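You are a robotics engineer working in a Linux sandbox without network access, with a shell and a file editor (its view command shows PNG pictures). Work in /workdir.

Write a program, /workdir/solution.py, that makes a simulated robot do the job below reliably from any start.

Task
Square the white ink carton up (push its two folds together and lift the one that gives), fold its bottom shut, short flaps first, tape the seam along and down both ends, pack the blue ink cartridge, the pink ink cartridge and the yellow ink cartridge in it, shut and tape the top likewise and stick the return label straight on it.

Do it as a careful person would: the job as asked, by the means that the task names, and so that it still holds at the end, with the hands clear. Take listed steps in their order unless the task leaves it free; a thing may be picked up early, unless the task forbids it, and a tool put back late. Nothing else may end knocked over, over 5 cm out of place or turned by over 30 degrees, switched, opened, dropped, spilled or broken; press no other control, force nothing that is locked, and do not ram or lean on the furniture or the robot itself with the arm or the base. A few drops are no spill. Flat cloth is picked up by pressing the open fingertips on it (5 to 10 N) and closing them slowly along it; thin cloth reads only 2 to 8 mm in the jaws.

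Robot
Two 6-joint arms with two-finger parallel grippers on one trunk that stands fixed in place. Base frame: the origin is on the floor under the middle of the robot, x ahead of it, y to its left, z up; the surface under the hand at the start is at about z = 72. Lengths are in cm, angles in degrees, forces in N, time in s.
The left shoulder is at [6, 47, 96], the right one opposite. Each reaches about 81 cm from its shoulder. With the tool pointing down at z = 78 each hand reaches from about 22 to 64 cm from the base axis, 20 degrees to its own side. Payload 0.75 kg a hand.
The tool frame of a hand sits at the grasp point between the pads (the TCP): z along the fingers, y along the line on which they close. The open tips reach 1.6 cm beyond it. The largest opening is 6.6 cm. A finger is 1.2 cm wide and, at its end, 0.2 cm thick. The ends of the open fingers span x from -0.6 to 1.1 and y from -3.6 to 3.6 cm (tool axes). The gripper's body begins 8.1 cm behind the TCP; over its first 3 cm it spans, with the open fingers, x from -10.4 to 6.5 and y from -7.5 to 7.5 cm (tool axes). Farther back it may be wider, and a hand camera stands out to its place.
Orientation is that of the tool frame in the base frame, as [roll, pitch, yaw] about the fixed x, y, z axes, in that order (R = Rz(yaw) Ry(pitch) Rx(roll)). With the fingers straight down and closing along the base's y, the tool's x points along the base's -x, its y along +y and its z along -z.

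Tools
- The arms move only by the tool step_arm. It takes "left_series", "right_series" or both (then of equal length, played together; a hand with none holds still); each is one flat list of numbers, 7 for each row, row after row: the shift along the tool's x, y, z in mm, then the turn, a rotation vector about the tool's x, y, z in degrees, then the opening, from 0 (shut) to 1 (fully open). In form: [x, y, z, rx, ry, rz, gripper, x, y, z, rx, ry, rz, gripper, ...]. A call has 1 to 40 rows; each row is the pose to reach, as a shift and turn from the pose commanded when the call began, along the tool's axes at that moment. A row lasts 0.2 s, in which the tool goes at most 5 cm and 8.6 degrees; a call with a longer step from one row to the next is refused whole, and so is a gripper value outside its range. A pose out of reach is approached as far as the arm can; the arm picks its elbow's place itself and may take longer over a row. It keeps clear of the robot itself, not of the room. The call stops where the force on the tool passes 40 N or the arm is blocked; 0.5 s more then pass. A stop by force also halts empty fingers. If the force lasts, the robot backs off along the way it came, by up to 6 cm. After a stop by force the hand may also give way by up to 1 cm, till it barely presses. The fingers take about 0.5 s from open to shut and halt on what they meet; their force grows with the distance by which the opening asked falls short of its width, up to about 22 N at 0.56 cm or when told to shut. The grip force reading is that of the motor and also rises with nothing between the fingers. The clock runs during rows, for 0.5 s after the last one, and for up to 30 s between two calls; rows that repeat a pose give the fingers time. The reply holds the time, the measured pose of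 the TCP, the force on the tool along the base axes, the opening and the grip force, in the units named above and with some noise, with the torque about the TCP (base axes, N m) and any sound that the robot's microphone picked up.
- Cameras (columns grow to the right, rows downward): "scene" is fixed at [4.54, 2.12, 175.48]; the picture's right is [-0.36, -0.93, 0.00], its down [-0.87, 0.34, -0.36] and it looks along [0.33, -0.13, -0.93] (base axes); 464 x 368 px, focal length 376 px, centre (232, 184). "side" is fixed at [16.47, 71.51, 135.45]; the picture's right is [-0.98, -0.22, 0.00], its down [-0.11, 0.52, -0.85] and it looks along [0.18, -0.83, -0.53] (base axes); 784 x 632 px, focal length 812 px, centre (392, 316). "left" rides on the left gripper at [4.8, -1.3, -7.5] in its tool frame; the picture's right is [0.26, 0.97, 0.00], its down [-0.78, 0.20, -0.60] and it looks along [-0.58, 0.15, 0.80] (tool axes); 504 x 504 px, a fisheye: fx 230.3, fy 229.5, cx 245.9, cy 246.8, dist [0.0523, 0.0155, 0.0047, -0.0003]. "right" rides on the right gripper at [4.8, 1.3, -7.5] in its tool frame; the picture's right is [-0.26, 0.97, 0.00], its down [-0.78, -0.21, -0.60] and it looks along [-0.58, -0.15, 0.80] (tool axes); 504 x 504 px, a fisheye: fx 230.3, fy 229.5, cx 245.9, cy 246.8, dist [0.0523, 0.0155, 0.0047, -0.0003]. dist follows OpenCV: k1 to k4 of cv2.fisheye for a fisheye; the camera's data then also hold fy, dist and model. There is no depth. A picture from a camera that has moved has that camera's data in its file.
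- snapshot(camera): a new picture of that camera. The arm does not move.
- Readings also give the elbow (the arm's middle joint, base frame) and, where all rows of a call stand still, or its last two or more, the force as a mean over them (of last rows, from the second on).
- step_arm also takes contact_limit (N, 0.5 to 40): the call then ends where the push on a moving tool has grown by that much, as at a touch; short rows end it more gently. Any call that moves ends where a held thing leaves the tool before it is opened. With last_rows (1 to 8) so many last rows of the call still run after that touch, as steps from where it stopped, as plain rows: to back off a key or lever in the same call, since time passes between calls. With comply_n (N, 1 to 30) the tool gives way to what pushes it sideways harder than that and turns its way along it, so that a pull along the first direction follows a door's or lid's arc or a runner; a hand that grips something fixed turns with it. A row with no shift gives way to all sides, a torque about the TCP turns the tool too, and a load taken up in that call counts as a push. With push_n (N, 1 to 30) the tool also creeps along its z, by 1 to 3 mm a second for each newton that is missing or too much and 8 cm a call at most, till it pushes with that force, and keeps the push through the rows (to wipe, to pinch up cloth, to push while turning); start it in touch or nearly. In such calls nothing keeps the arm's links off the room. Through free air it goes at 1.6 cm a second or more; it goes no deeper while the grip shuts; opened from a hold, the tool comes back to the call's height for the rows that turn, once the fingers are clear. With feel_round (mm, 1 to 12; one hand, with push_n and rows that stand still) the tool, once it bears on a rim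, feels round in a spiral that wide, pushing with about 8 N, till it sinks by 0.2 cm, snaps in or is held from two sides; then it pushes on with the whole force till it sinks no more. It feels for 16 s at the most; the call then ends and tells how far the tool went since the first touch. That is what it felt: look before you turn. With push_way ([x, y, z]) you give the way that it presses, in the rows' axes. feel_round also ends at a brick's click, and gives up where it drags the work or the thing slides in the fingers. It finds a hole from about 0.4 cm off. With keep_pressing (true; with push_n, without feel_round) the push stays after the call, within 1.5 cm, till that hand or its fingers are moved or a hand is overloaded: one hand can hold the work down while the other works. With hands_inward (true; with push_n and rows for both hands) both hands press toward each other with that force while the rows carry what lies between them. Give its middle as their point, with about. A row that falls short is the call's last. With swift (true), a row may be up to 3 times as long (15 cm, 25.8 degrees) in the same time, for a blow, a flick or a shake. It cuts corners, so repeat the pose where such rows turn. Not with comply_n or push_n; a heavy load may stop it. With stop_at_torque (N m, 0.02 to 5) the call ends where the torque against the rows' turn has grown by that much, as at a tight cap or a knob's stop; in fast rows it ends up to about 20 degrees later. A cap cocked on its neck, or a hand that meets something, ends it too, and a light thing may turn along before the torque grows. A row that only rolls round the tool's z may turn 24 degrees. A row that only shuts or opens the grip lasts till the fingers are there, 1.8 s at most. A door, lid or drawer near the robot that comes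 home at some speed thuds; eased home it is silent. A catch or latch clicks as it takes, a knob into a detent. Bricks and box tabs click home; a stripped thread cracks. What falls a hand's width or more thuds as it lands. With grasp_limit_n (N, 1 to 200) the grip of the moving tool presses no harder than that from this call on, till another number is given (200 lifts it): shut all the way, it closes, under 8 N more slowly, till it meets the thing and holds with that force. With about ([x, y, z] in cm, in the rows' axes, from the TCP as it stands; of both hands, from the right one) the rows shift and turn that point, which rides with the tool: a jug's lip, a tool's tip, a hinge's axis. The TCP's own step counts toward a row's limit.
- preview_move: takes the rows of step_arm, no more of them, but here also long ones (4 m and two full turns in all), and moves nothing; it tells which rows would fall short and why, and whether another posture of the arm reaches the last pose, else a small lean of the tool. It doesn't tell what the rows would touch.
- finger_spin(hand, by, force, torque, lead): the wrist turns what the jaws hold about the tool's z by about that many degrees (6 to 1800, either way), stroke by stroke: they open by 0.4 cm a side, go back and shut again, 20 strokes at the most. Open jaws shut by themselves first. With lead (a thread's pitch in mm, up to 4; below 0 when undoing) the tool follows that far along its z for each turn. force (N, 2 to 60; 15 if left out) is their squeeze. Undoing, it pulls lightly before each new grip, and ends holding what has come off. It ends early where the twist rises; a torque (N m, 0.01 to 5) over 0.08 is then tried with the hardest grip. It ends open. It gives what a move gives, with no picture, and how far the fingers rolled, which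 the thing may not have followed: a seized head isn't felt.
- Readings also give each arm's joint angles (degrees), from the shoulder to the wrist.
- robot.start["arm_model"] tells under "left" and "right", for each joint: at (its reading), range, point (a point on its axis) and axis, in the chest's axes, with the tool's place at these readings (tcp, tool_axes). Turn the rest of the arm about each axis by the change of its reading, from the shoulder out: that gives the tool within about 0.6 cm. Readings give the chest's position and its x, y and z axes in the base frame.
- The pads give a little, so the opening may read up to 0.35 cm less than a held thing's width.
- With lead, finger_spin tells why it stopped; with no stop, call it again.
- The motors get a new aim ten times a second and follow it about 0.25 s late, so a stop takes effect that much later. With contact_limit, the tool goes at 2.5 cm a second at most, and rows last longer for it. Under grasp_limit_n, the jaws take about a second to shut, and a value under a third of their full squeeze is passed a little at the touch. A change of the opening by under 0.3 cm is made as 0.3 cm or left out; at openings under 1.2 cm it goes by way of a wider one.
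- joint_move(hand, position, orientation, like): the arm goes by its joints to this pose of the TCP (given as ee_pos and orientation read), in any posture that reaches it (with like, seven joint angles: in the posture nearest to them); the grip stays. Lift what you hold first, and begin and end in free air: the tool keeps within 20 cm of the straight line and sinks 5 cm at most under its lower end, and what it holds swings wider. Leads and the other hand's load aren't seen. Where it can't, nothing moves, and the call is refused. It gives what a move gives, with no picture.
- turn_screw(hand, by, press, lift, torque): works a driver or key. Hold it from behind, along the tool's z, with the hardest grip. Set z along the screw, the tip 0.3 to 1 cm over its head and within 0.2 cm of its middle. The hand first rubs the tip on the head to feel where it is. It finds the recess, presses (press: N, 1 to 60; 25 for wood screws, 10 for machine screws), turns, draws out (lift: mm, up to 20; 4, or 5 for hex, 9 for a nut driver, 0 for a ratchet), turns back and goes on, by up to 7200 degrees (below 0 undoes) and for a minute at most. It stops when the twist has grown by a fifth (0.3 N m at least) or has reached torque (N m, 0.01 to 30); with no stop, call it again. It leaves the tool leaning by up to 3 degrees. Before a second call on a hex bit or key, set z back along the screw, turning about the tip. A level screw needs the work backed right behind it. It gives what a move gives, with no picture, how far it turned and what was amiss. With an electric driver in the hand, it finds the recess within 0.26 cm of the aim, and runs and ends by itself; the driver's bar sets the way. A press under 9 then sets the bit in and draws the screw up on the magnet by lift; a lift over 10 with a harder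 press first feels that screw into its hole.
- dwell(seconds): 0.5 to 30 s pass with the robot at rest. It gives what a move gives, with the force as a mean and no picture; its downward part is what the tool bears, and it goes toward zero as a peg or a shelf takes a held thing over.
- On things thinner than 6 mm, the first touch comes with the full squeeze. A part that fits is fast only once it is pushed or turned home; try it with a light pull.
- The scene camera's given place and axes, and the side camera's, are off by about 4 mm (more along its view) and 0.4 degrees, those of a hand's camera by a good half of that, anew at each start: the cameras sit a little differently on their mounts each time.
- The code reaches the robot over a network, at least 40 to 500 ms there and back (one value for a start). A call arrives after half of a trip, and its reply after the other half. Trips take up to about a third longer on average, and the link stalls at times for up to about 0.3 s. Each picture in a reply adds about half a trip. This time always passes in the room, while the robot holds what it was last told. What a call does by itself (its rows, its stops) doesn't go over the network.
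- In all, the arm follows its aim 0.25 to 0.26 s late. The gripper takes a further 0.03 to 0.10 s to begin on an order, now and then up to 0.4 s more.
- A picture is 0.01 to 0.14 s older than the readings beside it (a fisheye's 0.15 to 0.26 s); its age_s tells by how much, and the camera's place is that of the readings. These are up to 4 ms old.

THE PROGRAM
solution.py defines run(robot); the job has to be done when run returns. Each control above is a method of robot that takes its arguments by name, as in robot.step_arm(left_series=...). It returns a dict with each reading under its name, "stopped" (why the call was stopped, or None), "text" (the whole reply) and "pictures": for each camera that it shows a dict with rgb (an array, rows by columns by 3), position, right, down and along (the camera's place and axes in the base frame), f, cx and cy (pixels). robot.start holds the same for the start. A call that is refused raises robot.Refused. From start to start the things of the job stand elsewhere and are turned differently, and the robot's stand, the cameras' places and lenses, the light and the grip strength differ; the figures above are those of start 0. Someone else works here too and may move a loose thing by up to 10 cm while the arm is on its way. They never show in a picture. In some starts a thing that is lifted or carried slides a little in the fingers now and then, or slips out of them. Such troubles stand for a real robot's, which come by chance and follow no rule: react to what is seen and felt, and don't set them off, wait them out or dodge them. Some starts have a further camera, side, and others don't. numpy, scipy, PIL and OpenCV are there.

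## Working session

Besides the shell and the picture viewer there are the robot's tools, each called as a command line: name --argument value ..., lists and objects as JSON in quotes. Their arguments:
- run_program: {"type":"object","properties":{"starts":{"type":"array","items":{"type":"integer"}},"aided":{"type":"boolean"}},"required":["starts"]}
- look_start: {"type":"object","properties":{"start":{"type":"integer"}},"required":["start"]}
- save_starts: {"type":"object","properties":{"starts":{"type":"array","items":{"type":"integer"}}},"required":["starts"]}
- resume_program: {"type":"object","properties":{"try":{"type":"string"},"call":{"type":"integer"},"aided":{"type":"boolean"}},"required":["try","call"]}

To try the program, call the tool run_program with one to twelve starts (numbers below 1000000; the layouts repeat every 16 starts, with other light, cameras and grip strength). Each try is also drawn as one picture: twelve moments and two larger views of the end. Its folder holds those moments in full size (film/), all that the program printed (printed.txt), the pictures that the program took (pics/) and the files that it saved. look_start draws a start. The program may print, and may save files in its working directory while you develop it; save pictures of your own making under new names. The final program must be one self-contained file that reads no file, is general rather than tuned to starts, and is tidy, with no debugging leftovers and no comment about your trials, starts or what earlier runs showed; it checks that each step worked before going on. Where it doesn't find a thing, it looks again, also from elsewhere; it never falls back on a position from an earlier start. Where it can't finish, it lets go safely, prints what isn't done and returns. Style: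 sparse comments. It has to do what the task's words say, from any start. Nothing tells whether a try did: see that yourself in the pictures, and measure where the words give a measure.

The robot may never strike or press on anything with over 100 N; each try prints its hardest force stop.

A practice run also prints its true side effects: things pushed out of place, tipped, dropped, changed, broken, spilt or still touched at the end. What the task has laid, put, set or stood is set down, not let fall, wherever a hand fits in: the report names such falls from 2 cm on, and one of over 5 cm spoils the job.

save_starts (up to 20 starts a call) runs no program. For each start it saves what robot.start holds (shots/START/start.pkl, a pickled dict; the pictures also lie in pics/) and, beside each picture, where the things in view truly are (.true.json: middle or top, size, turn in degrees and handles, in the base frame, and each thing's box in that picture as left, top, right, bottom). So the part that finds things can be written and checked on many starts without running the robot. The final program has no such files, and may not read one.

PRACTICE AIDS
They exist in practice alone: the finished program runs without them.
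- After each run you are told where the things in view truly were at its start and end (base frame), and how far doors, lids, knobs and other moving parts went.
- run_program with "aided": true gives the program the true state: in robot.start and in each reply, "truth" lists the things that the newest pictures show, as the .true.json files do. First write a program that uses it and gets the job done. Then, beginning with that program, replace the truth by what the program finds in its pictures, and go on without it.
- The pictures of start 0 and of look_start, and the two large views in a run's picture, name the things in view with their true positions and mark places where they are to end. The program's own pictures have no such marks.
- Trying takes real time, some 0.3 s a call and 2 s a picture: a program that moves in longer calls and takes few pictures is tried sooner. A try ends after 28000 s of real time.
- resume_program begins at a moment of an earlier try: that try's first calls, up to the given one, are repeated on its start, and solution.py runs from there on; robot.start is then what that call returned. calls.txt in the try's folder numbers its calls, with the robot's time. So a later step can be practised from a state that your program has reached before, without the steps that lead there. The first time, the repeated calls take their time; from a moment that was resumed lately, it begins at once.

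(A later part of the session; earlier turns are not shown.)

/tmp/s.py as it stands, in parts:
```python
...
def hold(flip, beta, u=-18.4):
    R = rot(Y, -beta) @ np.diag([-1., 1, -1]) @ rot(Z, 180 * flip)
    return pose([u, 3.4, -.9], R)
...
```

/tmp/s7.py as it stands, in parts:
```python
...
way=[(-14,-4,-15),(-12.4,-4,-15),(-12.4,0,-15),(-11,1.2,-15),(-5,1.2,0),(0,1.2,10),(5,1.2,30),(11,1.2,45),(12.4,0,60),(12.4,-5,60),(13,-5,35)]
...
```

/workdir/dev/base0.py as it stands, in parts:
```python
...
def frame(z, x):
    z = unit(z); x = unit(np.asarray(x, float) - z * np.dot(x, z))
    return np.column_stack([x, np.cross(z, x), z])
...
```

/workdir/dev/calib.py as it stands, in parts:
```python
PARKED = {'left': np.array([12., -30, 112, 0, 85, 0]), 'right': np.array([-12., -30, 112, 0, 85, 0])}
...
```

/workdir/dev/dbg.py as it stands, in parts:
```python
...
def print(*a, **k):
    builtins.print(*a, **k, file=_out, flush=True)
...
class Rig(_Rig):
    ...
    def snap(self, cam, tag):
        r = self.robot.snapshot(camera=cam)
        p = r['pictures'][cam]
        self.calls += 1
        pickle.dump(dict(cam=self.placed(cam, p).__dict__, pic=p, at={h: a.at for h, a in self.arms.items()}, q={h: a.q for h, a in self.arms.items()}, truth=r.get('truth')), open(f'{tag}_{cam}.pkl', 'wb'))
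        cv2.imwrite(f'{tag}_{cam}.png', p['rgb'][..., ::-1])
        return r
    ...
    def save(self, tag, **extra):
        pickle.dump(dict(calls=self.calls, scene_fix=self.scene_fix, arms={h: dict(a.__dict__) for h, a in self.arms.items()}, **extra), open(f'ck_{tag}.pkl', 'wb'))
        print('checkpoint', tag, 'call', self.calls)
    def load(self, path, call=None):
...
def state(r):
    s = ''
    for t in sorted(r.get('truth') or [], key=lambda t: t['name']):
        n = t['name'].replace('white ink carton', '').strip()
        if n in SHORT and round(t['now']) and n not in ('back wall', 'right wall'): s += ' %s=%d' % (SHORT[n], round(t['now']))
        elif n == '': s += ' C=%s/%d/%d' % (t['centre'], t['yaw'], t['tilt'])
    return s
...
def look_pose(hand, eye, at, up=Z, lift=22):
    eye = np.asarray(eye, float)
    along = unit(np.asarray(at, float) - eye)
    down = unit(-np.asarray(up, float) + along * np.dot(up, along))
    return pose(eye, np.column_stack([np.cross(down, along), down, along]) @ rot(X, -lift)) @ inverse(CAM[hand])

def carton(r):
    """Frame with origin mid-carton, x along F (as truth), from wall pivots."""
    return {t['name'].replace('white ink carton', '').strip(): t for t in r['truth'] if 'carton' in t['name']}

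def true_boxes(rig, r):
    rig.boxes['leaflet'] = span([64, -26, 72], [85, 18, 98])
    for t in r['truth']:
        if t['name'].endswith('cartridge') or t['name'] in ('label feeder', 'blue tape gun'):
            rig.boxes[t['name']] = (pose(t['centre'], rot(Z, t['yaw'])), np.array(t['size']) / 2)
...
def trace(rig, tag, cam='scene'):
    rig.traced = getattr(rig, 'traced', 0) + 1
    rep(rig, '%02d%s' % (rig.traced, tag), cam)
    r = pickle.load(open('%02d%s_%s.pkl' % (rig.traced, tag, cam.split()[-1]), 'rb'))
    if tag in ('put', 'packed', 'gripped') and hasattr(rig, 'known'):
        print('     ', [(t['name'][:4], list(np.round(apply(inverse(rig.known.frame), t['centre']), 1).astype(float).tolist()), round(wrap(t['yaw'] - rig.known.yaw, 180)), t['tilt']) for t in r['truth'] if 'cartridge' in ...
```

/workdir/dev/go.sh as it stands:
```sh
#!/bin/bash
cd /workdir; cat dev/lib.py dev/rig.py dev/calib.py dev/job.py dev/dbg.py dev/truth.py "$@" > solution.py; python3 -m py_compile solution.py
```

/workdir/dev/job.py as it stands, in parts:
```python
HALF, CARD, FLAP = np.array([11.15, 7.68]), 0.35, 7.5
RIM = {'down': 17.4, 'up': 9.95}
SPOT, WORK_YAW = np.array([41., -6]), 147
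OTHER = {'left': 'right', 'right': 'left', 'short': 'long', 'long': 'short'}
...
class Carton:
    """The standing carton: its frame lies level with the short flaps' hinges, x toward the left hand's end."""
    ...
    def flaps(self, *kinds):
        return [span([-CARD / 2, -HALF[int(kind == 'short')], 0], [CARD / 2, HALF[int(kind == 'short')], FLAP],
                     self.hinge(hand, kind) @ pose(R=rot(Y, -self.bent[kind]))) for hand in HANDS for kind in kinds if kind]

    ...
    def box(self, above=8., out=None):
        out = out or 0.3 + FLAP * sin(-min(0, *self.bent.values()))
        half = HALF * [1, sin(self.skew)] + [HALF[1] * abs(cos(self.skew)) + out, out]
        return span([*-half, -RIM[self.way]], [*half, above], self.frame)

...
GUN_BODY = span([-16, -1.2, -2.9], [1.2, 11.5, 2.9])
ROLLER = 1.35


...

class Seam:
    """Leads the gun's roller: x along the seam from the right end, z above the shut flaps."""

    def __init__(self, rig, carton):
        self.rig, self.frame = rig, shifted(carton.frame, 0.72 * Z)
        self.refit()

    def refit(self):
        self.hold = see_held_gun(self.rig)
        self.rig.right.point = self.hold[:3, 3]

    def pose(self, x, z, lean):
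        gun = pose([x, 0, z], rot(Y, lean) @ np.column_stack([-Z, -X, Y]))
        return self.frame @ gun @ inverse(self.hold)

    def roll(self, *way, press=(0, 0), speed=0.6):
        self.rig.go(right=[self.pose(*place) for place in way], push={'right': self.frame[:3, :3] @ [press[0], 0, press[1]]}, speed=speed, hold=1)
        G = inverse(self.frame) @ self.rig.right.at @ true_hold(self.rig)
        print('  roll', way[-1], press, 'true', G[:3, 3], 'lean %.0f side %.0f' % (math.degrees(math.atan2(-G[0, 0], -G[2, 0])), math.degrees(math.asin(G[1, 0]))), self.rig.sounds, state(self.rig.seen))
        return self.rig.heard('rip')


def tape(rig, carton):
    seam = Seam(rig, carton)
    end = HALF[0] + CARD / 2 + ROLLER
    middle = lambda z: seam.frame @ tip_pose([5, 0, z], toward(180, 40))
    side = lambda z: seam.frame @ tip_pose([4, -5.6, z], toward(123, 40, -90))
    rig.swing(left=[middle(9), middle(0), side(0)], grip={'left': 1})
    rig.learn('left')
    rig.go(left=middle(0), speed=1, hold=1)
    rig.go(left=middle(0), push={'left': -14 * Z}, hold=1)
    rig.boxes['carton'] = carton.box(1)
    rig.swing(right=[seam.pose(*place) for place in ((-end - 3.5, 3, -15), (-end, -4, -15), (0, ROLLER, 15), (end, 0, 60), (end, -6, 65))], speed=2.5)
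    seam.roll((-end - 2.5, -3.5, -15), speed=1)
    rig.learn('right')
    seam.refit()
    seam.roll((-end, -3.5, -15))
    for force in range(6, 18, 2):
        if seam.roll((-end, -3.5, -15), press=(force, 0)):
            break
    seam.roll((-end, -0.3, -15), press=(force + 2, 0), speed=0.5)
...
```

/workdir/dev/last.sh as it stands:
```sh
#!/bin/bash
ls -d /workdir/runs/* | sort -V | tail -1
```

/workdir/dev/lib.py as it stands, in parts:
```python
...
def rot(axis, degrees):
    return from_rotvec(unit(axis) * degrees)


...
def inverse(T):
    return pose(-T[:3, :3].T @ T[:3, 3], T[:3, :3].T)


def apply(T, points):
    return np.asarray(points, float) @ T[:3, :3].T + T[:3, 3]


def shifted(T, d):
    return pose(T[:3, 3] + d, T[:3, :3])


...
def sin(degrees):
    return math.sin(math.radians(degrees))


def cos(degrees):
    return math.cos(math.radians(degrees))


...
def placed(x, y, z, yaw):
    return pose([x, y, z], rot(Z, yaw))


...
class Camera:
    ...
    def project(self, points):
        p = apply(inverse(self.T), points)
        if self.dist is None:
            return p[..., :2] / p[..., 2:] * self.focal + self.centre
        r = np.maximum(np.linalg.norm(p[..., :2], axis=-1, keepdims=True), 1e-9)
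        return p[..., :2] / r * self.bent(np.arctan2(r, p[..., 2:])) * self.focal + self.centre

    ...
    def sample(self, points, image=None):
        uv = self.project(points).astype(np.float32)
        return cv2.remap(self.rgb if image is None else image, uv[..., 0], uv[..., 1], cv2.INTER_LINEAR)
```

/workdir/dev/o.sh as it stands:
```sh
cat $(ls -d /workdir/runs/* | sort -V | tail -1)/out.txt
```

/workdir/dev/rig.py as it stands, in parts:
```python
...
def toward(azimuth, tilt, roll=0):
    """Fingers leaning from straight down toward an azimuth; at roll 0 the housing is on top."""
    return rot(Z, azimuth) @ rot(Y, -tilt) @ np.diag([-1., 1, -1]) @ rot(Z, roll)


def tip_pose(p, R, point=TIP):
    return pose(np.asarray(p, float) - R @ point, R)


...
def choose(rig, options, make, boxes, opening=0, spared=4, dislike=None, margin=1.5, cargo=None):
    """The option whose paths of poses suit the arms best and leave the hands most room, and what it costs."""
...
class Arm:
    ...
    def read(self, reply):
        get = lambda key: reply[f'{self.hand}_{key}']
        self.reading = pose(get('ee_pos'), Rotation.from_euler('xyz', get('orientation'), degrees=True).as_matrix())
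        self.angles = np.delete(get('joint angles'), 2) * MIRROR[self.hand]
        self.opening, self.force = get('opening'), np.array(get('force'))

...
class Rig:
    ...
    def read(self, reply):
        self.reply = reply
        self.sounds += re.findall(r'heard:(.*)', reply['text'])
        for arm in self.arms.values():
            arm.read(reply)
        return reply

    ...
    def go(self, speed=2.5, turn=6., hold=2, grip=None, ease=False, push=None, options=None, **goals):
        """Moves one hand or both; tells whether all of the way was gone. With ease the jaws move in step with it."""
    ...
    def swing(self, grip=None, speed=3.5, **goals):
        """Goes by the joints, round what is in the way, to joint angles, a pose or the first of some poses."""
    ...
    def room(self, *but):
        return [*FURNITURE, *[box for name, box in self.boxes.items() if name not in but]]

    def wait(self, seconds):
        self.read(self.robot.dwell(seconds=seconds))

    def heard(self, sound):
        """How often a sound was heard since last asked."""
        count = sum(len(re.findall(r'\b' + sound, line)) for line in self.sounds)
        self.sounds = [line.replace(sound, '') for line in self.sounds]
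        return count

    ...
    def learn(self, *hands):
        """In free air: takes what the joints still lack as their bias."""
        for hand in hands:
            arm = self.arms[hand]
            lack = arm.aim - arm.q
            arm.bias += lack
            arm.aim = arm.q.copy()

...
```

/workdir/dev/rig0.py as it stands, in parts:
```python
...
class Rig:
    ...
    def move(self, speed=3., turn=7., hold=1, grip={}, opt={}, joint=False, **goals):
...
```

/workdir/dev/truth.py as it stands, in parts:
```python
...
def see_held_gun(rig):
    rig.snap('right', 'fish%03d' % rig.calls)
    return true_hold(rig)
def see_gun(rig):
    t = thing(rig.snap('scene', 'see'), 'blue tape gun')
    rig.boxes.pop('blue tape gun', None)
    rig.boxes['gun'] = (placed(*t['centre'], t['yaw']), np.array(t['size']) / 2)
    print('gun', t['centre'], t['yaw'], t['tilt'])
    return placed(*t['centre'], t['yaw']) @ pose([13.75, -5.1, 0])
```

```bash
cd /workdir; python3 - <<'E'
import re
s = open('dev/job.py').read()
i = s.index('class Seam:')
s = s[:i] + '''class Seam:
    """Leads the gun's roller: x along the seam from the right end, z above the shut flaps."""

    def __init__(self, rig, carton):
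        self.rig, self.frame, self.lead = rig, shifted(carton.frame, 0.72 * Z), np.zeros(3)
        self.hold = see_held_gun(rig)
        rig.right.point = self.hold[:3, 3]

    def pose(self, x, z, lean):
        gun = pose(self.lead + [x, 0, z], rot(Y, lean) @ rot(X, CANT) @ np.column_stack([-Z, -X, Y]))
        return self.frame @ gun @ inverse(self.hold)

    def roll(self, *way, push=(0, 0), free=(1, 1), speed=0.6):
        """Goes some way, and makes up from then on for what the roller lacks where it is free to move."""
        self.rig.go(right=[self.pose(*place) for place in way], push={'right': self.frame[:3, :3] @ [push[0], 0, push[1]]}, speed=speed, hold=1)
        G = inverse(self.frame) @ self.rig.right.at @ see_held_gun(self.rig)
        self.at = G[:3, 3]
        lack = ([way[-1][0], 0, way[-1][1]] - self.at) * [free[0], 1, free[1]]
        self.lead = np.clip(self.lead + 0.7 * lack, -1.5, 1.5)
        print('  roll', np.array(way[-1]), push, 'true', G[:3, 3], 'lean %.0f side %.1f' % (math.degrees(math.atan2(-G[0, 0], -G[2, 0])), math.degrees(math.asin(G[1, 0]))), 'lead', self.lead, 'F', np.round(self.rig.right.force @ self.frame[:3, :3]), re.sub('C=.*?/90|[lr][bt]=9\\d|LW=..', '', state(self.rig.seen)))
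        return np.linalg.norm(lack)

    def reach(self, *way, within=0.5, **how):
        for k in range(3):
            if self.roll(*way[-1 if k else 0:], **how) < within:
                break


def tape(rig, carton):
    seam = Seam(rig, carton)
    end = HALF[0] + CARD / 2 + ROLLER
    middle = lambda z: seam.frame @ tip_pose([5, 0, z], toward(180, 40))
    side = lambda z: seam.frame @ tip_pose([4, -5.6, z], toward(123, 40, -90))
    rig.swing(left=[middle(9), middle(0), side(0)], grip={'left': 1})
    rig.learn('left')
    rig.go(left=middle(0), speed=1, hold=1)
    rig.go(left=middle(0), push={'left': -14 * Z}, hold=1)
    rig.boxes['carton'] = carton.box(1)
    rig.swing(right=[seam.pose(*place) for place in ((-end - 3.5, 3, -15), (-end, -4, -15), (0, ROLLER, 15), (end, 0, 55), (end, -6, 58))], speed=2.5)
    rig.go(right=seam.pose(-end - 2.5, -3.3, -15), speed=1, hold=1)
    rig.learn('right')
    seam.reach((-end - 1, -3.3, -15), within=0.3)
    rig.heard('rip')
    for force in range(6, 18, 2):
        seam.roll((-end, -3.3, -15), push=(force, 0), free=(0, 1))
        if rig.heard('rip'):
            break
    seam.reach((-end, -0.3, -15), push=(force + 1, DRAG), free=(0, 1), speed=0.5)
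    seam.reach((-end, 2, -12), push=(0, DRAG), speed=0.5)
    seam.reach((2 - end, 2, -5), push=(DRAG, 0), speed=0.5)
    over = dict(push=(DRAG, -8), free=(1, 0))
    seam.roll((2.3 - end, ROLLER, -5), **over)
    seam.roll((-7, ROLLER, 0), **over)
    seam.roll((-3, ROLLER, 5), **over)
    rig.go(left=middle(4), push={'left': 0 * Z}, hold=0)
    rig.go(left=[side(3), side(0)], grip={'left': 0}, ease=True, speed=1.5, hold=1)
    rig.go(left=side(0), push={'left': -14 * Z}, hold=1)
    for x, lean in ((1, 16), (5, 28), (8.5, 38), (end - 2, 45)):
        seam.roll((x, ROLLER, lean), **over)
    rig.save('far')
    seam.reach((end - 0.8, 1.5, 50), (end + 0.7, 1, 54), push=(DRAG, 0), speed=0.5)
    seam.reach((end + 0.7, -1.8, 58), push=(0, -DRAG), speed=0.5)
    seam.roll((end, -2, 58), push=(-7, -DRAG), free=(0, 1))
    seam.reach((end, -5.3, 58), push=(-7, -DRAG), free=(0, 1), speed=0.5)
    trace(rig, 'leg', 'side scene')
    for lean in (44, 34, 26):
        seam.roll((end, -5.3, lean), push=(-4, 0), free=(0, 1), speed=1)
        if rig.heard('snap'):
            break
    rig.go(right=[seam.pose(end + 3, -5, 40), seam.pose(end + 3.5, 6, 40)], push={'right': 0 * Z}, speed=1.5, hold=1)
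    rig.go(left=side(9), push={'left': 0 * Z}, hold=1)
    trace(rig, 'taped', 'side scene')
'''
s = s.replace('ROLLER = 1.35\n', 'ROLLER, DRAG, CANT = 1.35, 3, -3\n')
s = s.replace('SPOT, WORK_YAW = np.array([41., -6]), 147', 'SPOT, WORK_YAW = np.array([42., -9]), 143')
open('dev/job.py', 'w').write(s)
E
cat > dev/e40.py <<'E'
def run(robot):
    rig = Rig(robot)
    rig.load('060_start11/ck_gun.pkl')
    true_boxes(rig, rig.snap('scene', 's0'))
    for k in [k for k in rig.boxes if 'cartridge' in k or 'gun' in k]: del rig.boxes[k]
    c = Carton(38.6, -5.76, 146, 'up', 92.6)
    rig.boxes['carton'] = c.box()
    tape(rig, c)
    rig.save('taped')
E
dev/go.sh dev/e40.py
```

```text
solution.py:924: SyntaxWarning: invalid escape sequence '\d'
  print('  roll', np.array(way[-1]), push, 'true', G[:3, 3], 'lean %.0f side %.1f' % (math.degrees(math.atan2(-G[0, 0], -G[2, 0])), math.degrees(math.asin(G[1, 0]))), 'lead', self.lead, 'F', np.round(self.rig.right.force @ self.frame[:3, :3]), re.sub('C=.*?/90|[lr][bt]=9\d|LW=..', '', state(self.rig.seen)))
```

resume_program --try "060_start11" --call 458 --aided true

```text
start 11: the program ran to its end; ended at 1028 s after 104 calls; force stops 0; side effects: ink gun is still touched; picture: runs/061_start11/film.png
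truly, at the start (base frame, cm): blue ink cartridge middle [34.3, -34.0, 74.6], turned 3.0 degrees; white ink carton inside top [43.3, 0.0, 79.8], turned -90.0 degrees; pink ink cartridge middle [56.4, -33.7, 74.6], turned -82.0 degrees; yellow ink cartridge middle [47.7, -34.0, 74.6], turned 2.0 degrees; return label middle [55.3, 25.5, 79.5], turned -90.0 degrees; white ink carton left bottom flap middle [39.3, 3.5, 72.8], turned to 0.0 degrees (shut 90.0, open 0.0); white ink carton front bottom flap middle [38.9, 0.0, 72.2], turned to 0.0 degrees (shut 90.0, open 0.0); white ink carton left wall middle [47.8, 3.5, 72.8], turned to 2.0 degrees (shut 90.0, open 0.0); white ink carton right bottom flap middle [39.3, -18.5, 72.4], turned to -0.0 degrees (shut 90.0, open 0.0); white ink carton back bottom flap middle [38.9, -15.0, 73.1], turned to 0.0 degrees (shut 90.0, open 0.0); white ink carton left top flap middle [56.3, 3.5, 72.8], turned to 0.0 degrees (shut 90.0, open 0.0); white ink carton right wall middle [47.8, -18.5, 72.4], turned to 2.0 degrees (shut 90.0, open 0.0); white ink carton back wall middle [47.8, -15.0, 73.1], turned to 178.0 degrees (shut 90.0, open 0.0); white ink carton front top flap middle [56.7, 0.0, 72.2], turned to 0.0 degrees (shut 90.0, open 0.0); blue tape gun middle [51.2, -47.3, 74.9], turned -2.0 degrees; label feeder middle [57.9, 25.5, 75.7], turned -90.0 degrees
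truly, at the end (base frame, cm): white ink carton middle [43.6, 1.3, 77.2], turned -27.0 degrees; return label middle [55.3, 25.5, 79.5], turned -90.0 degrees; blue tape gun middle [21.0, 6.1, 99.7], turned -41.0 degrees; white ink carton front top flap middle [41.8, -2.1, 82.3], turned to 90.3 degrees (shut 90.0, open 0.0); white ink carton left top flap middle [33.9, -2.2, 81.7], turned to 93.3 degrees (shut 90.0, open 0.0); white ink carton back top flap middle [38.9, -9.3, 82.3], turned to 90.2 degrees (shut 90.0, open 0.0); white ink carton right top flap middle [46.8, -9.2, 81.9], turned to 90.0 degrees (shut 90.0, open 0.0); white ink carton left wall middle [30.4, -0.6, 77.2], turned to 87.4 degrees (shut 90.0, open 0.0); white ink carton back wall middle [37.1, -12.7, 77.2], turned to 92.6 degrees (shut 90.0, open 0.0); white ink carton right wall middle [50.3, -10.8, 77.2], turned to 87.4 degrees (shut 90.0, open 0.0); label feeder middle [57.9, 25.5, 75.7], turned -90.0 degrees
truly, parts that move: white ink carton left bottom flap turns from 90 (shut) to 0 (open) degrees: 0 at the start, 0 to 89.7 on the way, 89.7 at the end; white ink carton front bottom flap turns from 90 (shut) to 0 (open) degrees: 0 at the start, 0 to 90 on the way, 90 at the end; white ink carton left wall turns from 90 (shut) to 0 (open) degrees: 2 at the start, 2 to 87.4 on the way, 87.4 at the end; white ink carton right bottom flap turns from 90 (shut) to 0 (open) degrees: -0 at the start, -0 to 89.7 on the way, 89.7 at the end; white ink carton back bottom flap turns from 90 (shut) to 0 (open) degrees: 0 at the start, 0 to 0 on the way, 0 at the end; white ink carton left top flap turns from 90 (shut) to 0 (open) degrees: 0 at the start, 0 to 93.3 on the way, 93.3 at the end;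 white ink carton right wall turns from 90 (shut) to 0 (open) degrees: 2 at the start, 2 to 87.4 on the way, 87.4 at the end; white ink carton back wall turns from 90 (shut) to 0 (open) degrees: 178 at the start, 92.6 to 178 on the way, 92.6 at the end
solution.py:924: SyntaxWarning: invalid escape sequence '\d'
  print('  roll', np.array(way[-1]), push, 'true', G[:3, 3], 'lean %.0f side %.1f' % (math.degrees(math.atan2(-G[0, 0], -G[2, 0])), math.degrees(math.asin(G[1, 0]))), 'lead', self.lead, 'F', np.round(self.rig.right.force @ self.frame[:3, :3]), re.sub('C=.*?/90|[lr][bt]=9\d|LW=..', '', state(self.rig.seen)))
```

```bash
cd /workdir; bash dev/o.sh | cut -c1-200
```

```text
  roll [-13.68  -3.3  -15.  ] (0, 0) true [-13.04  -0.4   -3.58] lean -15 side -3.6 lead [-0.45  0.28  0.2 ] F [-3. -4. -4.]   bt=87 ft=88    
  roll [-13.68  -3.3  -15.  ] (0, 0) true [-13.34  -0.08  -3.39] lean -15 side -3.5 lead [-0.68  0.34  0.26] F [-0. -1. -6.]   bt=87 ft=88    
  roll [-13.68  -3.3  -15.  ] (0, 0) true [-13.75  -0.27  -3.05] lean -15 side -3.9 lead [-0.63  0.53  0.08] F [-3. -3. -3.]   bt=88 ft=88    
  roll [-12.68  -3.3  -15.  ] (6, 0) true [-12.37  -0.22  -3.55] lean -15 side -3.9 lead [-0.63  0.68  0.25] F [-5. -1. -4.]   bt=88 ft=89    
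  !! 479 ['heard: rip']
  roll [-12.68  -3.3  -15.  ] (8, 0) true [-12.3   -0.04  -3.67] lean -14 side -3.8 lead [-0.63  0.71  0.51] F [-7. -5. -4.]   bt=88 ft=89    
  !! 482 ['heard: rip']
  roll [-12.68  -0.3  -15.  ] (9, 3) true [-12.38  -0.25   0.05] lean -13 side -4.1 lead [-0.63  0.89  0.27] F [-3.  0. -5.]   bt=89 ft=90    
  roll [-12.68   2.   -12.  ] (0, 3) true [-13.96  -0.11   2.08] lean -8 side -4.9 lead [0.27 0.96 0.21] F [-1. -1. -5.]   bt=90 ft=90    
  roll [-12.68   2.   -12.  ] (0, 3) true [-13.16  -0.07   2.08] lean -8 side -4.9 lead [0.61 1.01 0.16] F [-4. -4. -4.]   bt=90 ft=90    
  roll [-10.68   2.    -5.  ] (3, 0) true [-9.75  0.15  1.55] lean -2 side -4.2 lead [-0.04  0.91  0.47] F [-2. -4. -3.]   bt=90 ft=90    
  roll [-10.68   2.    -5.  ] (3, 0) true [-10.22   0.3    1.95] lean -2 side -4.3 lead [-0.36  0.69  0.51] F [ 3.  4. -7.]   bt=90 ft=90    
  roll [-10.68   2.    -5.  ] (3, 0) true [-10.3    0.17   2.09] lean -3 side -3.9 lead [-0.62  0.58  0.44] F [ 2.  3. -5.]   bt=90 ft=90    
  !! 500 ['heard: rip']
  roll [-10.38   1.35  -5.  ] (3, -8) true [-10.76   0.16   1.45] lean -3 side -3.3 lead [-0.35  0.46  0.44] F [-1.  0.  5.]   bt=90 ft=90    
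  roll [-7.    1.35  0.  ] (3, -8) true [-6.11  1.12  1.42] lean -0 side -0.3 lead [-0.98 -0.32  0.44] F [-1.  0.  2.]   bt=90 ft=90    
  !! 506 ['heard: snap, rip']
  roll [-3.    1.35  5.  ] (3, -8) true [-2.71  0.68  1.43] lean 4 side 0.2 lead [-1.18 -0.8   0.44] F [-1. -1.  3.]   bt=90 ft=90    
  !! 512 ['heard: rip']
  roll [ 1.    1.35 16.  ] (3, -8) true [0.59 0.1  1.4 ] lean 17 side -0.2 lead [-0.89 -0.87  0.44] F [-1. -0.  4.]   bt=90 ft=90    
  !! 515 ['heard: rip, rip']
  roll [ 5.    1.35 28.  ] (3, -8) true [4.52 0.28 1.28] lean 30 side 0.3 lead [-0.55 -1.06  0.44] F [-1.  1.  3.]   bt=90 ft=90    
  !! 518 ['heard: rip, rip']
  roll [ 8.5   1.35 38.  ] (3, -8) true [8.02 0.08 1.22] lean 41 side 0.1 lead [-0.22 -1.12  0.44] F [ 1. -1.  2.]   bt=90 ft=90    
  !! 521 ['heard: rip, rip']
  roll [10.68  1.35 45.  ] (3, -8) true [10.51  0.28  1.24] lean 49 side 0.5 lead [-0.11 -1.32  0.44] F [-2.  2. -1.]   bt=90 ft=90    
checkpoint far call 523
  roll [13.38  1.   54.  ] (3, 0) true [13.85 -0.01  0.79] lean 56 side 0.2 lead [-0.44 -1.31  0.59] F [ 5. -6. -5.]   bt=90 ft=90    
  roll [13.38  1.   54.  ] (3, 0) true [13.9  -0.02  0.66] lean 55 side 0.1 lead [-0.81 -1.29  0.83] F [ 1. -2. -5.]   bt=90 ft=90    
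  roll [13.38  1.   54.  ] (3, 0) true [13.49  0.16  0.91] lean 55 side 0.2 lead [-0.89 -1.4   0.9 ] F [ 4. -4. -4.]   bt=90 ft=90    
  !! 533 ['heard: rip']
  roll [13.38 -1.8  58.  ] (0, -3) true [13.35 -0.02 -0.99] lean 59 side 0.6 lead [-0.87 -1.39  0.33] F [ 6. -1.  2.]   bt=90 ft=90    
  roll [13.38 -1.8  58.  ] (0, -3) true [13.25  0.09 -0.88] lean 60 side 1.1 lead [-0.78 -1.45 -0.31] F [ 7. -2.  2.]   bt=90 ft=90    
  roll [13.38 -1.8  58.  ] (0, -3) true [13.33  0.12 -0.92] lean 61 side 1.5 lead [-0.75 -1.5  -0.93] F [2. 2. 4.]   bt=90 ft=90    
  roll [12.68 -2.   58.  ] (-7, -3) true [13.05  0.06 -0.99] lean 62 side 1.1 lead [-0.75 -1.5  -1.5 ] F [16. -2.  7.]   bt=90 ft=90    
  roll [12.68 -5.3  58.  ] (-7, -3) true [11.27  0.64 -1.09] lean 73 side 3.5 lead [-0.75 -1.5  -1.5 ] F [17. -4. 10.]   bt=90 ft=90    
  roll [12.68 -5.3  58.  ] (-7, -3) true [11.27  0.49 -1.1 ] lean 73 side 2.9 lead [-0.75 -1.5  -1.5 ] F [17. -4. 10.]   bt=90 ft=90    
  roll [12.68 -5.3  58.  ] (-7, -3) true [11.27  0.48 -1.1 ] lean 73 side 2.9 lead [-0.75 -1.5  -1.5 ] F [17. -3. 10.]   bt=90 ft=90    
01leg l 39.2,1.6,82.5 lag -0.7,-0.5,0.2 F 3,-2,9 | r 17.8,12.2,89.9 lag 1.1,-1.1,-1.9 F -12,12,10 |  C=[43.9, 1.0, 77.2]/-28/90 bt=90 ft=90 lt=93 LW=87 rt=90
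  roll [12.68 -5.3  44.  ] (-4, 0) true [11.21  0.52 -0.69] lean 57 side 3.3 lead [-0.75 -1.5  -1.5 ] F [16. -3. 14.]   bt=90 ft=90   
02taped l 38.8,1.2,91.7 lag -0.4,-0.1,0.0 F 0,0,-2 | r 19.5,10.7,102.4 lag 0.1,-0.2,0.6 F 1,-4,-6 |  C=[43.6, 1.3, 77.2]/-27/90 bt=90 ft=90 lt=93 LW=87 rt=90
checkpoint taped call 562
```

```bash
cd /workdir; cat dev/crop.py dev/sheet.py; ls runs/061_start11 | grep -v -E 'fish|held' | head -30; ls shots | tr '\n' ' '; python3 dev/sheet.py /tmp/a.png 2 632 runs/061_start11/01leg_side.png runs/061_start11/02taped_side.png
```

```text
import sys,os,cv2,numpy as np
# crop.py out cols x0 y0 x1 y1 scale files
out,cols=sys.argv[1],int(sys.argv[2]); x0,y0,x1,y1=map(int,sys.argv[3:7]); s=float(sys.argv[7]); ims=[]
for f in sys.argv[8:]:
    im=cv2.resize(cv2.imread(f)[y0:y1,x0:x1],None,fx=s,fy=s,interpolation=cv2.INTER_CUBIC)
    cv2.putText(im,os.path.basename(f)[:-4],(3,14),0,0.5,(0,255,255),1); ims.append(im)
ims+=[ims[0]*0]*(-len(ims)%cols)
cv2.imwrite(out,np.vstack([np.hstack(ims[i:i+cols]) for i in range(0,len(ims),cols)]))
import sys,glob,os,cv2,numpy as np
# usage: sheet.py out cols scale files...
out,cols,h=sys.argv[1],int(sys.argv[2]),int(sys.argv[3])
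fs=sys.argv[4:]
ims=[]
for f in fs:
    im=cv2.imread(f); s=h/im.shape[0]
    im=cv2.resize(im,None,fx=s,fy=s,interpolation=cv2.INTER_CUBIC if s>1 else cv2.INTER_AREA)
    cv2.putText(im,os.path.basename(f)[:-4],(3,14),0,0.5,(0,255,255),1)
    ims.append(im)
w=max(i.shape[1] for i in ims); hh=max(i.shape[0] for i in ims)
rows=(len(ims)+cols-1)//cols
W=np.zeros((rows*hh,cols*w,3),np.uint8)
for k,i in enumerate(ims): W[k//cols*hh:k//cols*hh+i.shape[0],k%cols*w:k%cols*w+i.shape[1]]=i
cv2.imwrite(out,W)
01leg_scene.pkl
01leg_scene.png
01leg_side.pkl
01leg_side.png
02taped_scene.pkl
02taped_scene.png
02taped_side.pkl
02taped_side.png
calls.txt
ck_far.pkl
ck_taped.pkl
film
film.png
out.txt
pics
printed.txt
replies.txt
s0_scene.pkl
s0_scene.png
solution.py
0 1 10 11 12 13 14 15 2 3 4 5 6 7 8 9 
```

View /tmp/a.png

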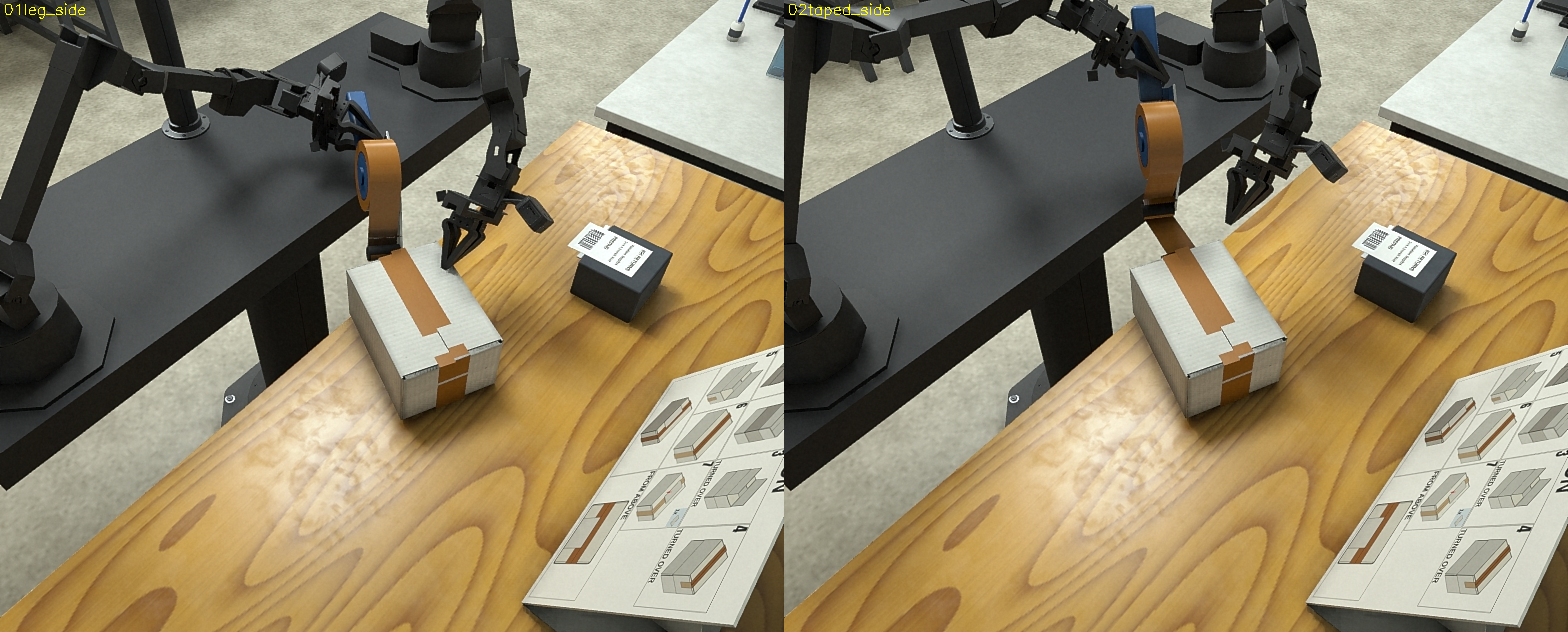

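```bash
cd /workdir; cat > /tmp/g.py <<'E'
import sys, pickle, glob, json
exec(open('dev/lib.py').read())
ims=[]
for f in sorted(glob.glob('runs/018_start*/p*_right.pkl'))[:0]: pass
best=[]
for f in glob.glob('runs/0*/*_right.pkl'):
    try: d=pickle.load(open(f,'rb'))
    except Exception: continue
    if not isinstance(d,dict) or not d.get('truth') or 'cam' not in d: continue
    t=[t for t in d['truth'] if t['name']=='blue tape gun']
    if not t or t[0]['centre'][2]>75.2: continue
    t=t[0]; G=placed(*t['centre'],t['yaw'])@pose([13.75,-5.1,0])
    c=Camera(d['pic']); c.T=d['cam']['T']
    e=apply(inverse(G),c.T[:3,3]); uv=c.project(G[:3,3])
    if (uv>30).all() and (uv<474).all(): best.append((np.linalg.norm(e),f,e,c,G))
best.sort(key=lambda b:b[0])
for b in best[:8]: print(b[:3])
S=36
for _,f,e,c,G in best[:3]:
    u,v=np.meshgrid(np.arange(-8,5,1/S),np.arange(9,-4,-1/S))
    im=c.sample(apply(G,np.dstack([u,v,u*0+2.5])))[...,::-1].copy()
    for a in range(-8,5):
        for b in range(-4,9): cv2.circle(im,(int((a+8)*S),int((9-b)*S)),3 if a==b==0 else 1,(0,0,255),-1)
    ims.append(im)
cv2.imwrite('/tmp/a.png',np.hstack(ims))
E
python3 /tmp/g.py
```

```text
(np.float64(24.357232266892257), 'runs/026_start0/at_right.pkl', array([-22.85851862,   5.12003957,   6.67443517]))
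(np.float64(54.620958360525925), 'runs/019_start8/a3_right.pkl', array([-28.35742581,  44.08342424,  15.36089843]))
```

View /tmp/a.png

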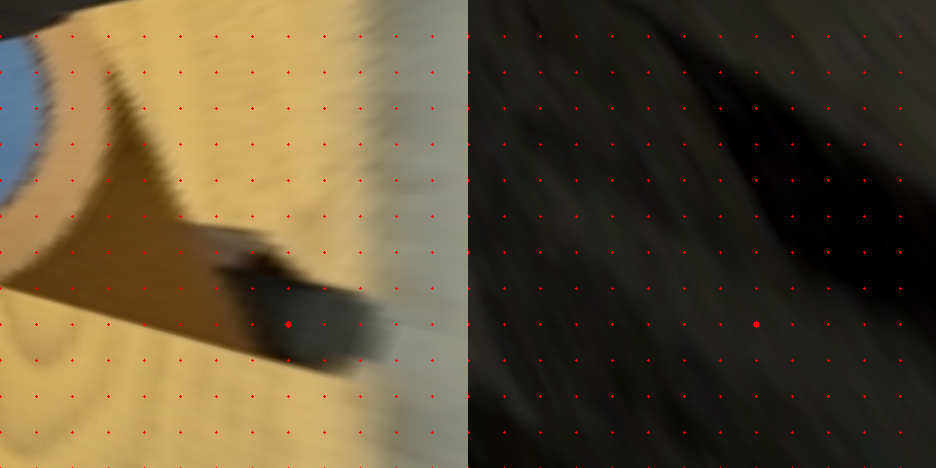

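```bash
cd /workdir; sed -i "s/re.sub('C=.\*?/re.sub(r'C=.*?/" dev/job.py; cat > dev/e41.py <<'E'
def run(robot):
    rig = Rig(robot)
    rig.load('018_start11/ck_cal.pkl', 27)
    true_boxes(rig, rig.snap('scene', 's0'))
    rig.swing(**PARKED)
    G = see_gun(rig)
    for k, (eye, at) in enumerate((((-1, 1, 17), (-1, 1, 0)), ((-10, 5, 20), (-10, 5, 0)), ((-20, 3.4, 19), (-20, 3.4, 0)), ((-4, 20, 14), (-6, 3, 0)), ((-12, -14, 14), (-10, 3, 0)))):
        def make(up, lift):
            return {'right': [look_pose('right', apply(G, eye), apply(G, at), rot(Z, up) @ X, lift)]}
        o, c = choose(rig, itertools.product(range(0, 360, 20), (10, 20, 30)), make, rig.room(), 1, spared=0)
        if c < 5:
            rig.swing(**make(*o))
            rig.wait(0.5)
            rig.snap('right', 'v%d' % k)
E
dev/go.sh dev/e41.py; ls runs/018_start11/*.pkl | head -3
```

```text
runs/018_start11/ck_cal.pkl
runs/018_start11/p002_scene.pkl
runs/018_start11/p004_left.pkl
```

resume_program --try "018_start11" --call 27 --aided true

```text
start 11: the program ran to its end; ended at 82 s after 18 calls; force stops 0; side effects: none; picture: runs/062_start11/film.png
truly, at the start (base frame, cm): blue ink cartridge middle [34.3, -34.0, 74.6], turned 3.0 degrees; white ink carton inside top [43.3, 0.0, 79.8], turned -90.0 degrees; pink ink cartridge middle [56.4, -33.7, 74.6], turned -82.0 degrees; yellow ink cartridge middle [47.7, -34.0, 74.6], turned 2.0 degrees; return label middle [55.3, 25.5, 79.5], turned -90.0 degrees; white ink carton left bottom flap middle [39.3, 3.5, 72.8], turned to 0.0 degrees (shut 90.0, open 0.0); white ink carton front bottom flap middle [38.9, 0.0, 72.2], turned to 0.0 degrees (shut 90.0, open 0.0); white ink carton left wall middle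 [47.8, 3.5, 72.8], turned to 2.0 degrees (shut 90.0, open 0.0); white ink carton right bottom flap middle [39.3, -18.5, 72.4], turned to -0.0 degrees (shut 90.0, open 0.0); white ink carton back bottom flap middle [38.9, -15.0, 73.1], turned to 0.0 degrees (shut 90.0, open 0.0); white ink carton left top flap middle [56.3, 3.5, 72.8], turned to 0.0 degrees (shut 90.0, open 0.0); white ink carton right wall middle [47.8, -18.5, 72.4], turned to 2.0 degrees (shut 90.0, open 0.0); white ink carton back wall middle [47.8, -15.0, 73.1], turned to 178.0 degrees (shut 90.0, open 0.0); white ink carton front top flap middle [56.7, 0.0, 72.2], turned to 0.0 degrees (shut 90.0, open 0.0); blue tape gun middle [51.2, -47.3, 74.9], turned -2.0 degrees; label feeder middle [57.9, 25.5, 75.7], turned -90.0 degrees
truly, at the end (base frame, cm): blue ink cartridge middle [34.3, -34.0, 74.6], turned 3.0 degrees; white ink carton inside top [43.3, 0.0, 79.8], turned -90.0 degrees; pink ink cartridge middle [56.4, -33.7, 74.6], turned -82.0 degrees; yellow ink cartridge middle [47.7, -34.0, 74.6], turned 2.0 degrees; return label middle [55.3, 25.5, 79.5], turned -90.0 degrees; blue tape gun middle [51.2, -47.3, 74.9], turned -2.0 degrees; white ink carton right wall middle [47.8, -18.5, 72.4], turned to 2.0 degrees (shut 90.0, open 0.0); white ink carton right top flap middle [56.3, -18.5, 72.4], turned to -0.0 degrees (shut 90.0, open 0.0); white ink carton right bottom flap middle [39.3, -18.5, 72.4], turned to -0.0 degrees (shut 90.0, open 0.0)
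truly, parts that move: white ink carton left bottom flap turns from 90 (shut) to 0 (open) degrees: 0 at the start, 0 to 0 on the way, 0 at the end; white ink carton front bottom flap turns from 90 (shut) to 0 (open) degrees: 0 at the start, 0 to 0 on the way, 0 at the end; white ink carton left wall turns from 90 (shut) to 0 (open) degrees: 2 at the start, 2 to 2 on the way, 2 at the end; white ink carton right bottom flap turns from 90 (shut) to 0 (open) degrees: -0 at the start, -0 to -0 on the way, -0 at the end; white ink carton back bottom flap turns from 90 (shut) to 0 (open) degrees: 0 at the start, 0 to 0 on the way, 0 at the end; white ink carton left top flap turns from 90 (shut) to 0 (open) degrees: 0 at the start, 0 to 0 on the way, 0 at the end; white ink carton right wall turns from 90 (shut) to 0 (open) degrees: 2 at the start, 2 to 2 on the way, 2 at the end; white ink carton back wall turns from 90 (shut) to 0 (open) degrees: 178 at the start, 178 to 178 on the way, 178 at the end
```

```bash
cd /workdir; bash dev/o.sh | cut -c1-200; cat > /tmp/g.py <<'E'
import sys, pickle, glob, json
exec(open('dev/lib.py').read())
ims=[]
for k,(u0,u1,v0,v1,w,S) in enumerate(((-7,4,-3,8,2.5,45),(-18,0,-2,12,2.5,30),(-31,-12,-2,12,1.5,30))):
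    d=pickle.load(open(sys.argv[1]+'/v%d_right.pkl'%k,'rb'))
    t=[t for t in d['truth'] if t['name']=='blue tape gun'][0]; G=placed(*t['centre'],t['yaw'])@pose([13.75,-5.1,0])
    c=Camera(d['pic']); c.T=d['cam']['T']
    print(apply(inverse(G),c.T[:3,3]))
    u,v=np.meshgrid(np.arange(u0,u1,1/S),v1-np.arange(0,495)/S)
    im=c.sample(apply(G,np.dstack([u,v,u*0+w])))[...,::-1].copy()
    im=(255*(im/255)**0.7).astype(np.uint8)
    for a in range(u0,u1):
        for b in range(v0,v1): cv2.circle(im,(int((a-u0)*S),int((v1-b)*S)),3 if a%10==b%10==0 else 1,(0,0,255),-1)
    ims.append(im)
cv2.imwrite('/tmp/a.png',np.hstack(ims))
E
python3 /tmp/g.py $(bash dev/last.sh)
```

```text
gun [51.2, -47.3, 74.9] -2.0 0
  choose make ['right'] [20 20] 0.28
  choose make ['right'] [20 20] 0.06
  choose make ['right'] [20 30] 0.04
  choose make ['right'] [60 10] 0.36
  choose make ['right'] [320  30] 0.17
[-0.81149839  1.08620821 16.44960928]
[-9.86547742  5.03366979 19.33931931]
[-19.9817257    3.36670593  18.38526624]
```

View /tmp/a.png

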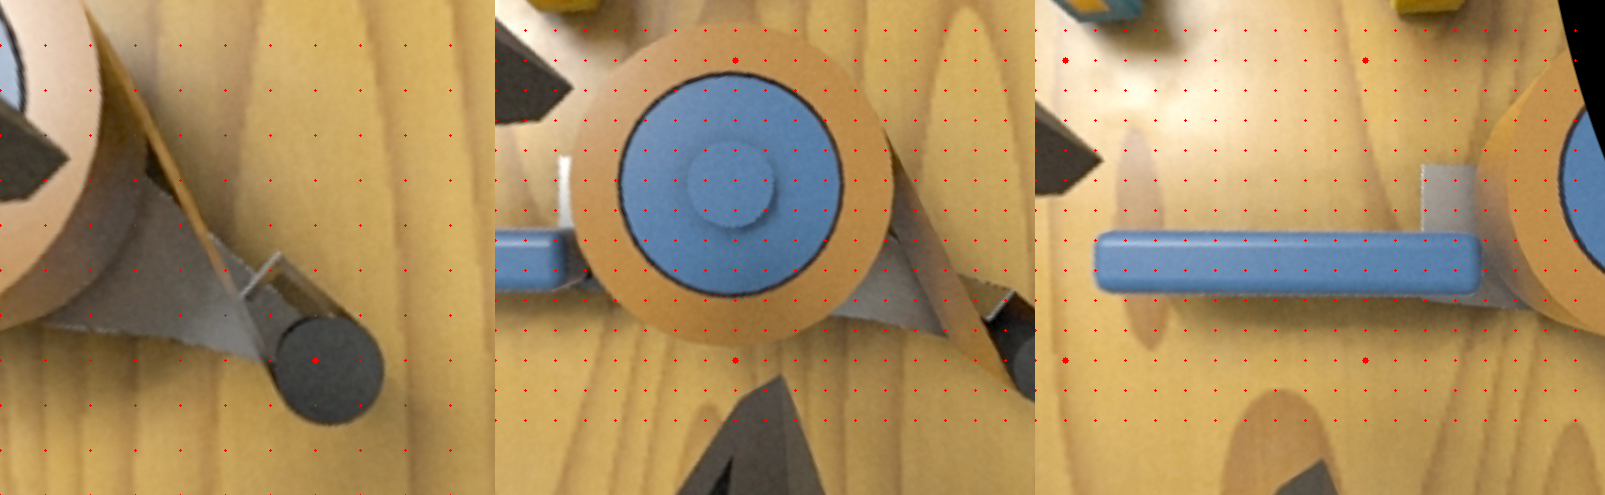

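```bash
cd /workdir; sed -i 's/ROLLER, DRAG, CANT = 1.35, 3, -3/ROLLER, DRAG, CANT = 1.35, 3, 0/' dev/job.py; cat > dev/e42.py <<'E'
def run(robot):
    rig = Rig(robot)
    rig.load('061_start11/ck_far.pkl')
    c = Carton(38.6, -5.76, 146, 'up', 92.6)
    seam = Seam(rig, c)
    end = 12.9
    seam.roll((10.5, 1.4, 50), push=(2, -6), free=(1, 0))
    for a in (20, 45, 70, 90):
        seam.roll((11.5 + 1.7 * sin(a), -0.3 + 1.7 * cos(a), 50), push=(2 * cos(a) - 5 * sin(a), -5 * cos(a) - 2 * sin(a)), free=(0, 0), speed=0.4)
    for z in (-1, -2, -3, -4, -5):
        seam.roll((13.3, z, 50), push=(-4, -2), free=(0, 0), speed=0.4)
    trace(rig, 'leg', 'side scene')
E
dev/go.sh dev/e42.py
```

```text
(no output)
```

resume_program --try "061_start11" --call 523 --aided true

```text
start 11: the program ran to its end; ended at 1018 s after 34 calls; force stops 0; side effects: ink carton front top is still touched; ink gun is still touched; picture: runs/063_start11/film.png
truly, at the start (base frame, cm): blue ink cartridge middle [34.3, -34.0, 74.6], turned 3.0 degrees; white ink carton inside top [43.3, 0.0, 79.8], turned -90.0 degrees; pink ink cartridge middle [56.4, -33.7, 74.6], turned -82.0 degrees; yellow ink cartridge middle [47.7, -34.0, 74.6], turned 2.0 degrees; return label middle [55.3, 25.5, 79.5], turned -90.0 degrees; white ink carton left bottom flap middle [39.3, 3.5, 72.8], turned to 0.0 degrees (shut 90.0, open 0.0); white ink carton front bottom flap middle [38.9, 0.0, 72.2], turned to 0.0 degrees (shut 90.0, open 0.0); white ink carton left wall middle [47.8, 3.5, 72.8], turned to 2.0 degrees (shut 90.0, open 0.0); white ink carton right bottom flap middle [39.3, -18.5, 72.4], turned to -0.0 degrees (shut 90.0, open 0.0); white ink carton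 back bottom flap middle [38.9, -15.0, 73.1], turned to 0.0 degrees (shut 90.0, open 0.0); white ink carton left top flap middle [56.3, 3.5, 72.8], turned to 0.0 degrees (shut 90.0, open 0.0); white ink carton right wall middle [47.8, -18.5, 72.4], turned to 2.0 degrees (shut 90.0, open 0.0); white ink carton back wall middle [47.8, -15.0, 73.1], turned to 178.0 degrees (shut 90.0, open 0.0); white ink carton front top flap middle [56.7, 0.0, 72.2], turned to 0.0 degrees (shut 90.0, open 0.0); blue tape gun middle [51.2, -47.3, 74.9], turned -2.0 degrees; label feeder middle [57.9, 25.5, 75.7], turned -90.0 degrees
truly, at the end (base frame, cm): white ink carton middle [42.5, 1.0, 77.2], turned -35.0 degrees; return label middle [55.3, 25.5, 79.5], turned -90.0 degrees; white ink carton front top flap middle [40.3, -2.1, 82.3], turned to 90.3 degrees (shut 90.0, open 0.0); white ink carton left top flap middle [32.4, -1.1, 81.7], turned to 93.3 degrees (shut 90.0, open 0.0); blue tape gun middle [23.2, 6.0, 93.3], turned -48.0 degrees; white ink carton back top flap middle [36.4, -8.8, 82.3], turned to 90.3 degrees (shut 90.0, open 0.0); white ink carton left wall middle [29.2, 0.9, 77.2], turned to 87.4 degrees (shut 90.0, open 0.0); white ink carton front bottom flap middle [40.3, -2.1, 72.2], turned to 90.0 degrees (shut 90.0, open 0.0); white ink carton right top flap middle [44.3, -9.8, 81.9], turned to 90.0 degrees (shut 90.0, open 0.0); white ink carton back wall middle [34.3, -12.0, 77.2], turned to 92.6 degrees (shut 90.0, open 0.0); white ink carton right wall middle [47.6, -11.9, 77.2], turned to 87.4 degrees (shut 90.0, open 0.0); label feeder middle [57.9, 25.5, 75.7], turned -90.0 degrees
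truly, parts that move: white ink carton left bottom flap turns from 90 (shut) to 0 (open) degrees: 0 at the start, 0 to 89.7 on the way, 89.7 at the end; white ink carton front bottom flap turns from 90 (shut) to 0 (open) degrees: 0 at the start, 0 to 90 on the way, 90 at the end; white ink carton left wall turns from 90 (shut) to 0 (open) degrees: 2 at the start, 2 to 87.4 on the way, 87.4 at the end; white ink carton right bottom flap turns from 90 (shut) to 0 (open) degrees: -0 at the start, -0 to 89.7 on the way, 89.7 at the end; white ink carton back bottom flap turns from 90 (shut) to 0 (open) degrees: 0 at the start, 0 to 0 on the way, 0 at the end; white ink carton left top flap turns from 90 (shut) to 0 (open) degrees: 0 at the start, 0 to 93.3 on the way, 93.3 at the end; white ink carton right wall turns from 90 (shut) to 0 (open) degrees: 2 at the start, 2 to 87.4 on the way, 87.4 at the end; white ink carton back wall turns from 90 (shut) to 0 (open) degrees: 178 at the start, 92.6 to 178 on the way, 92.6 at the end
```

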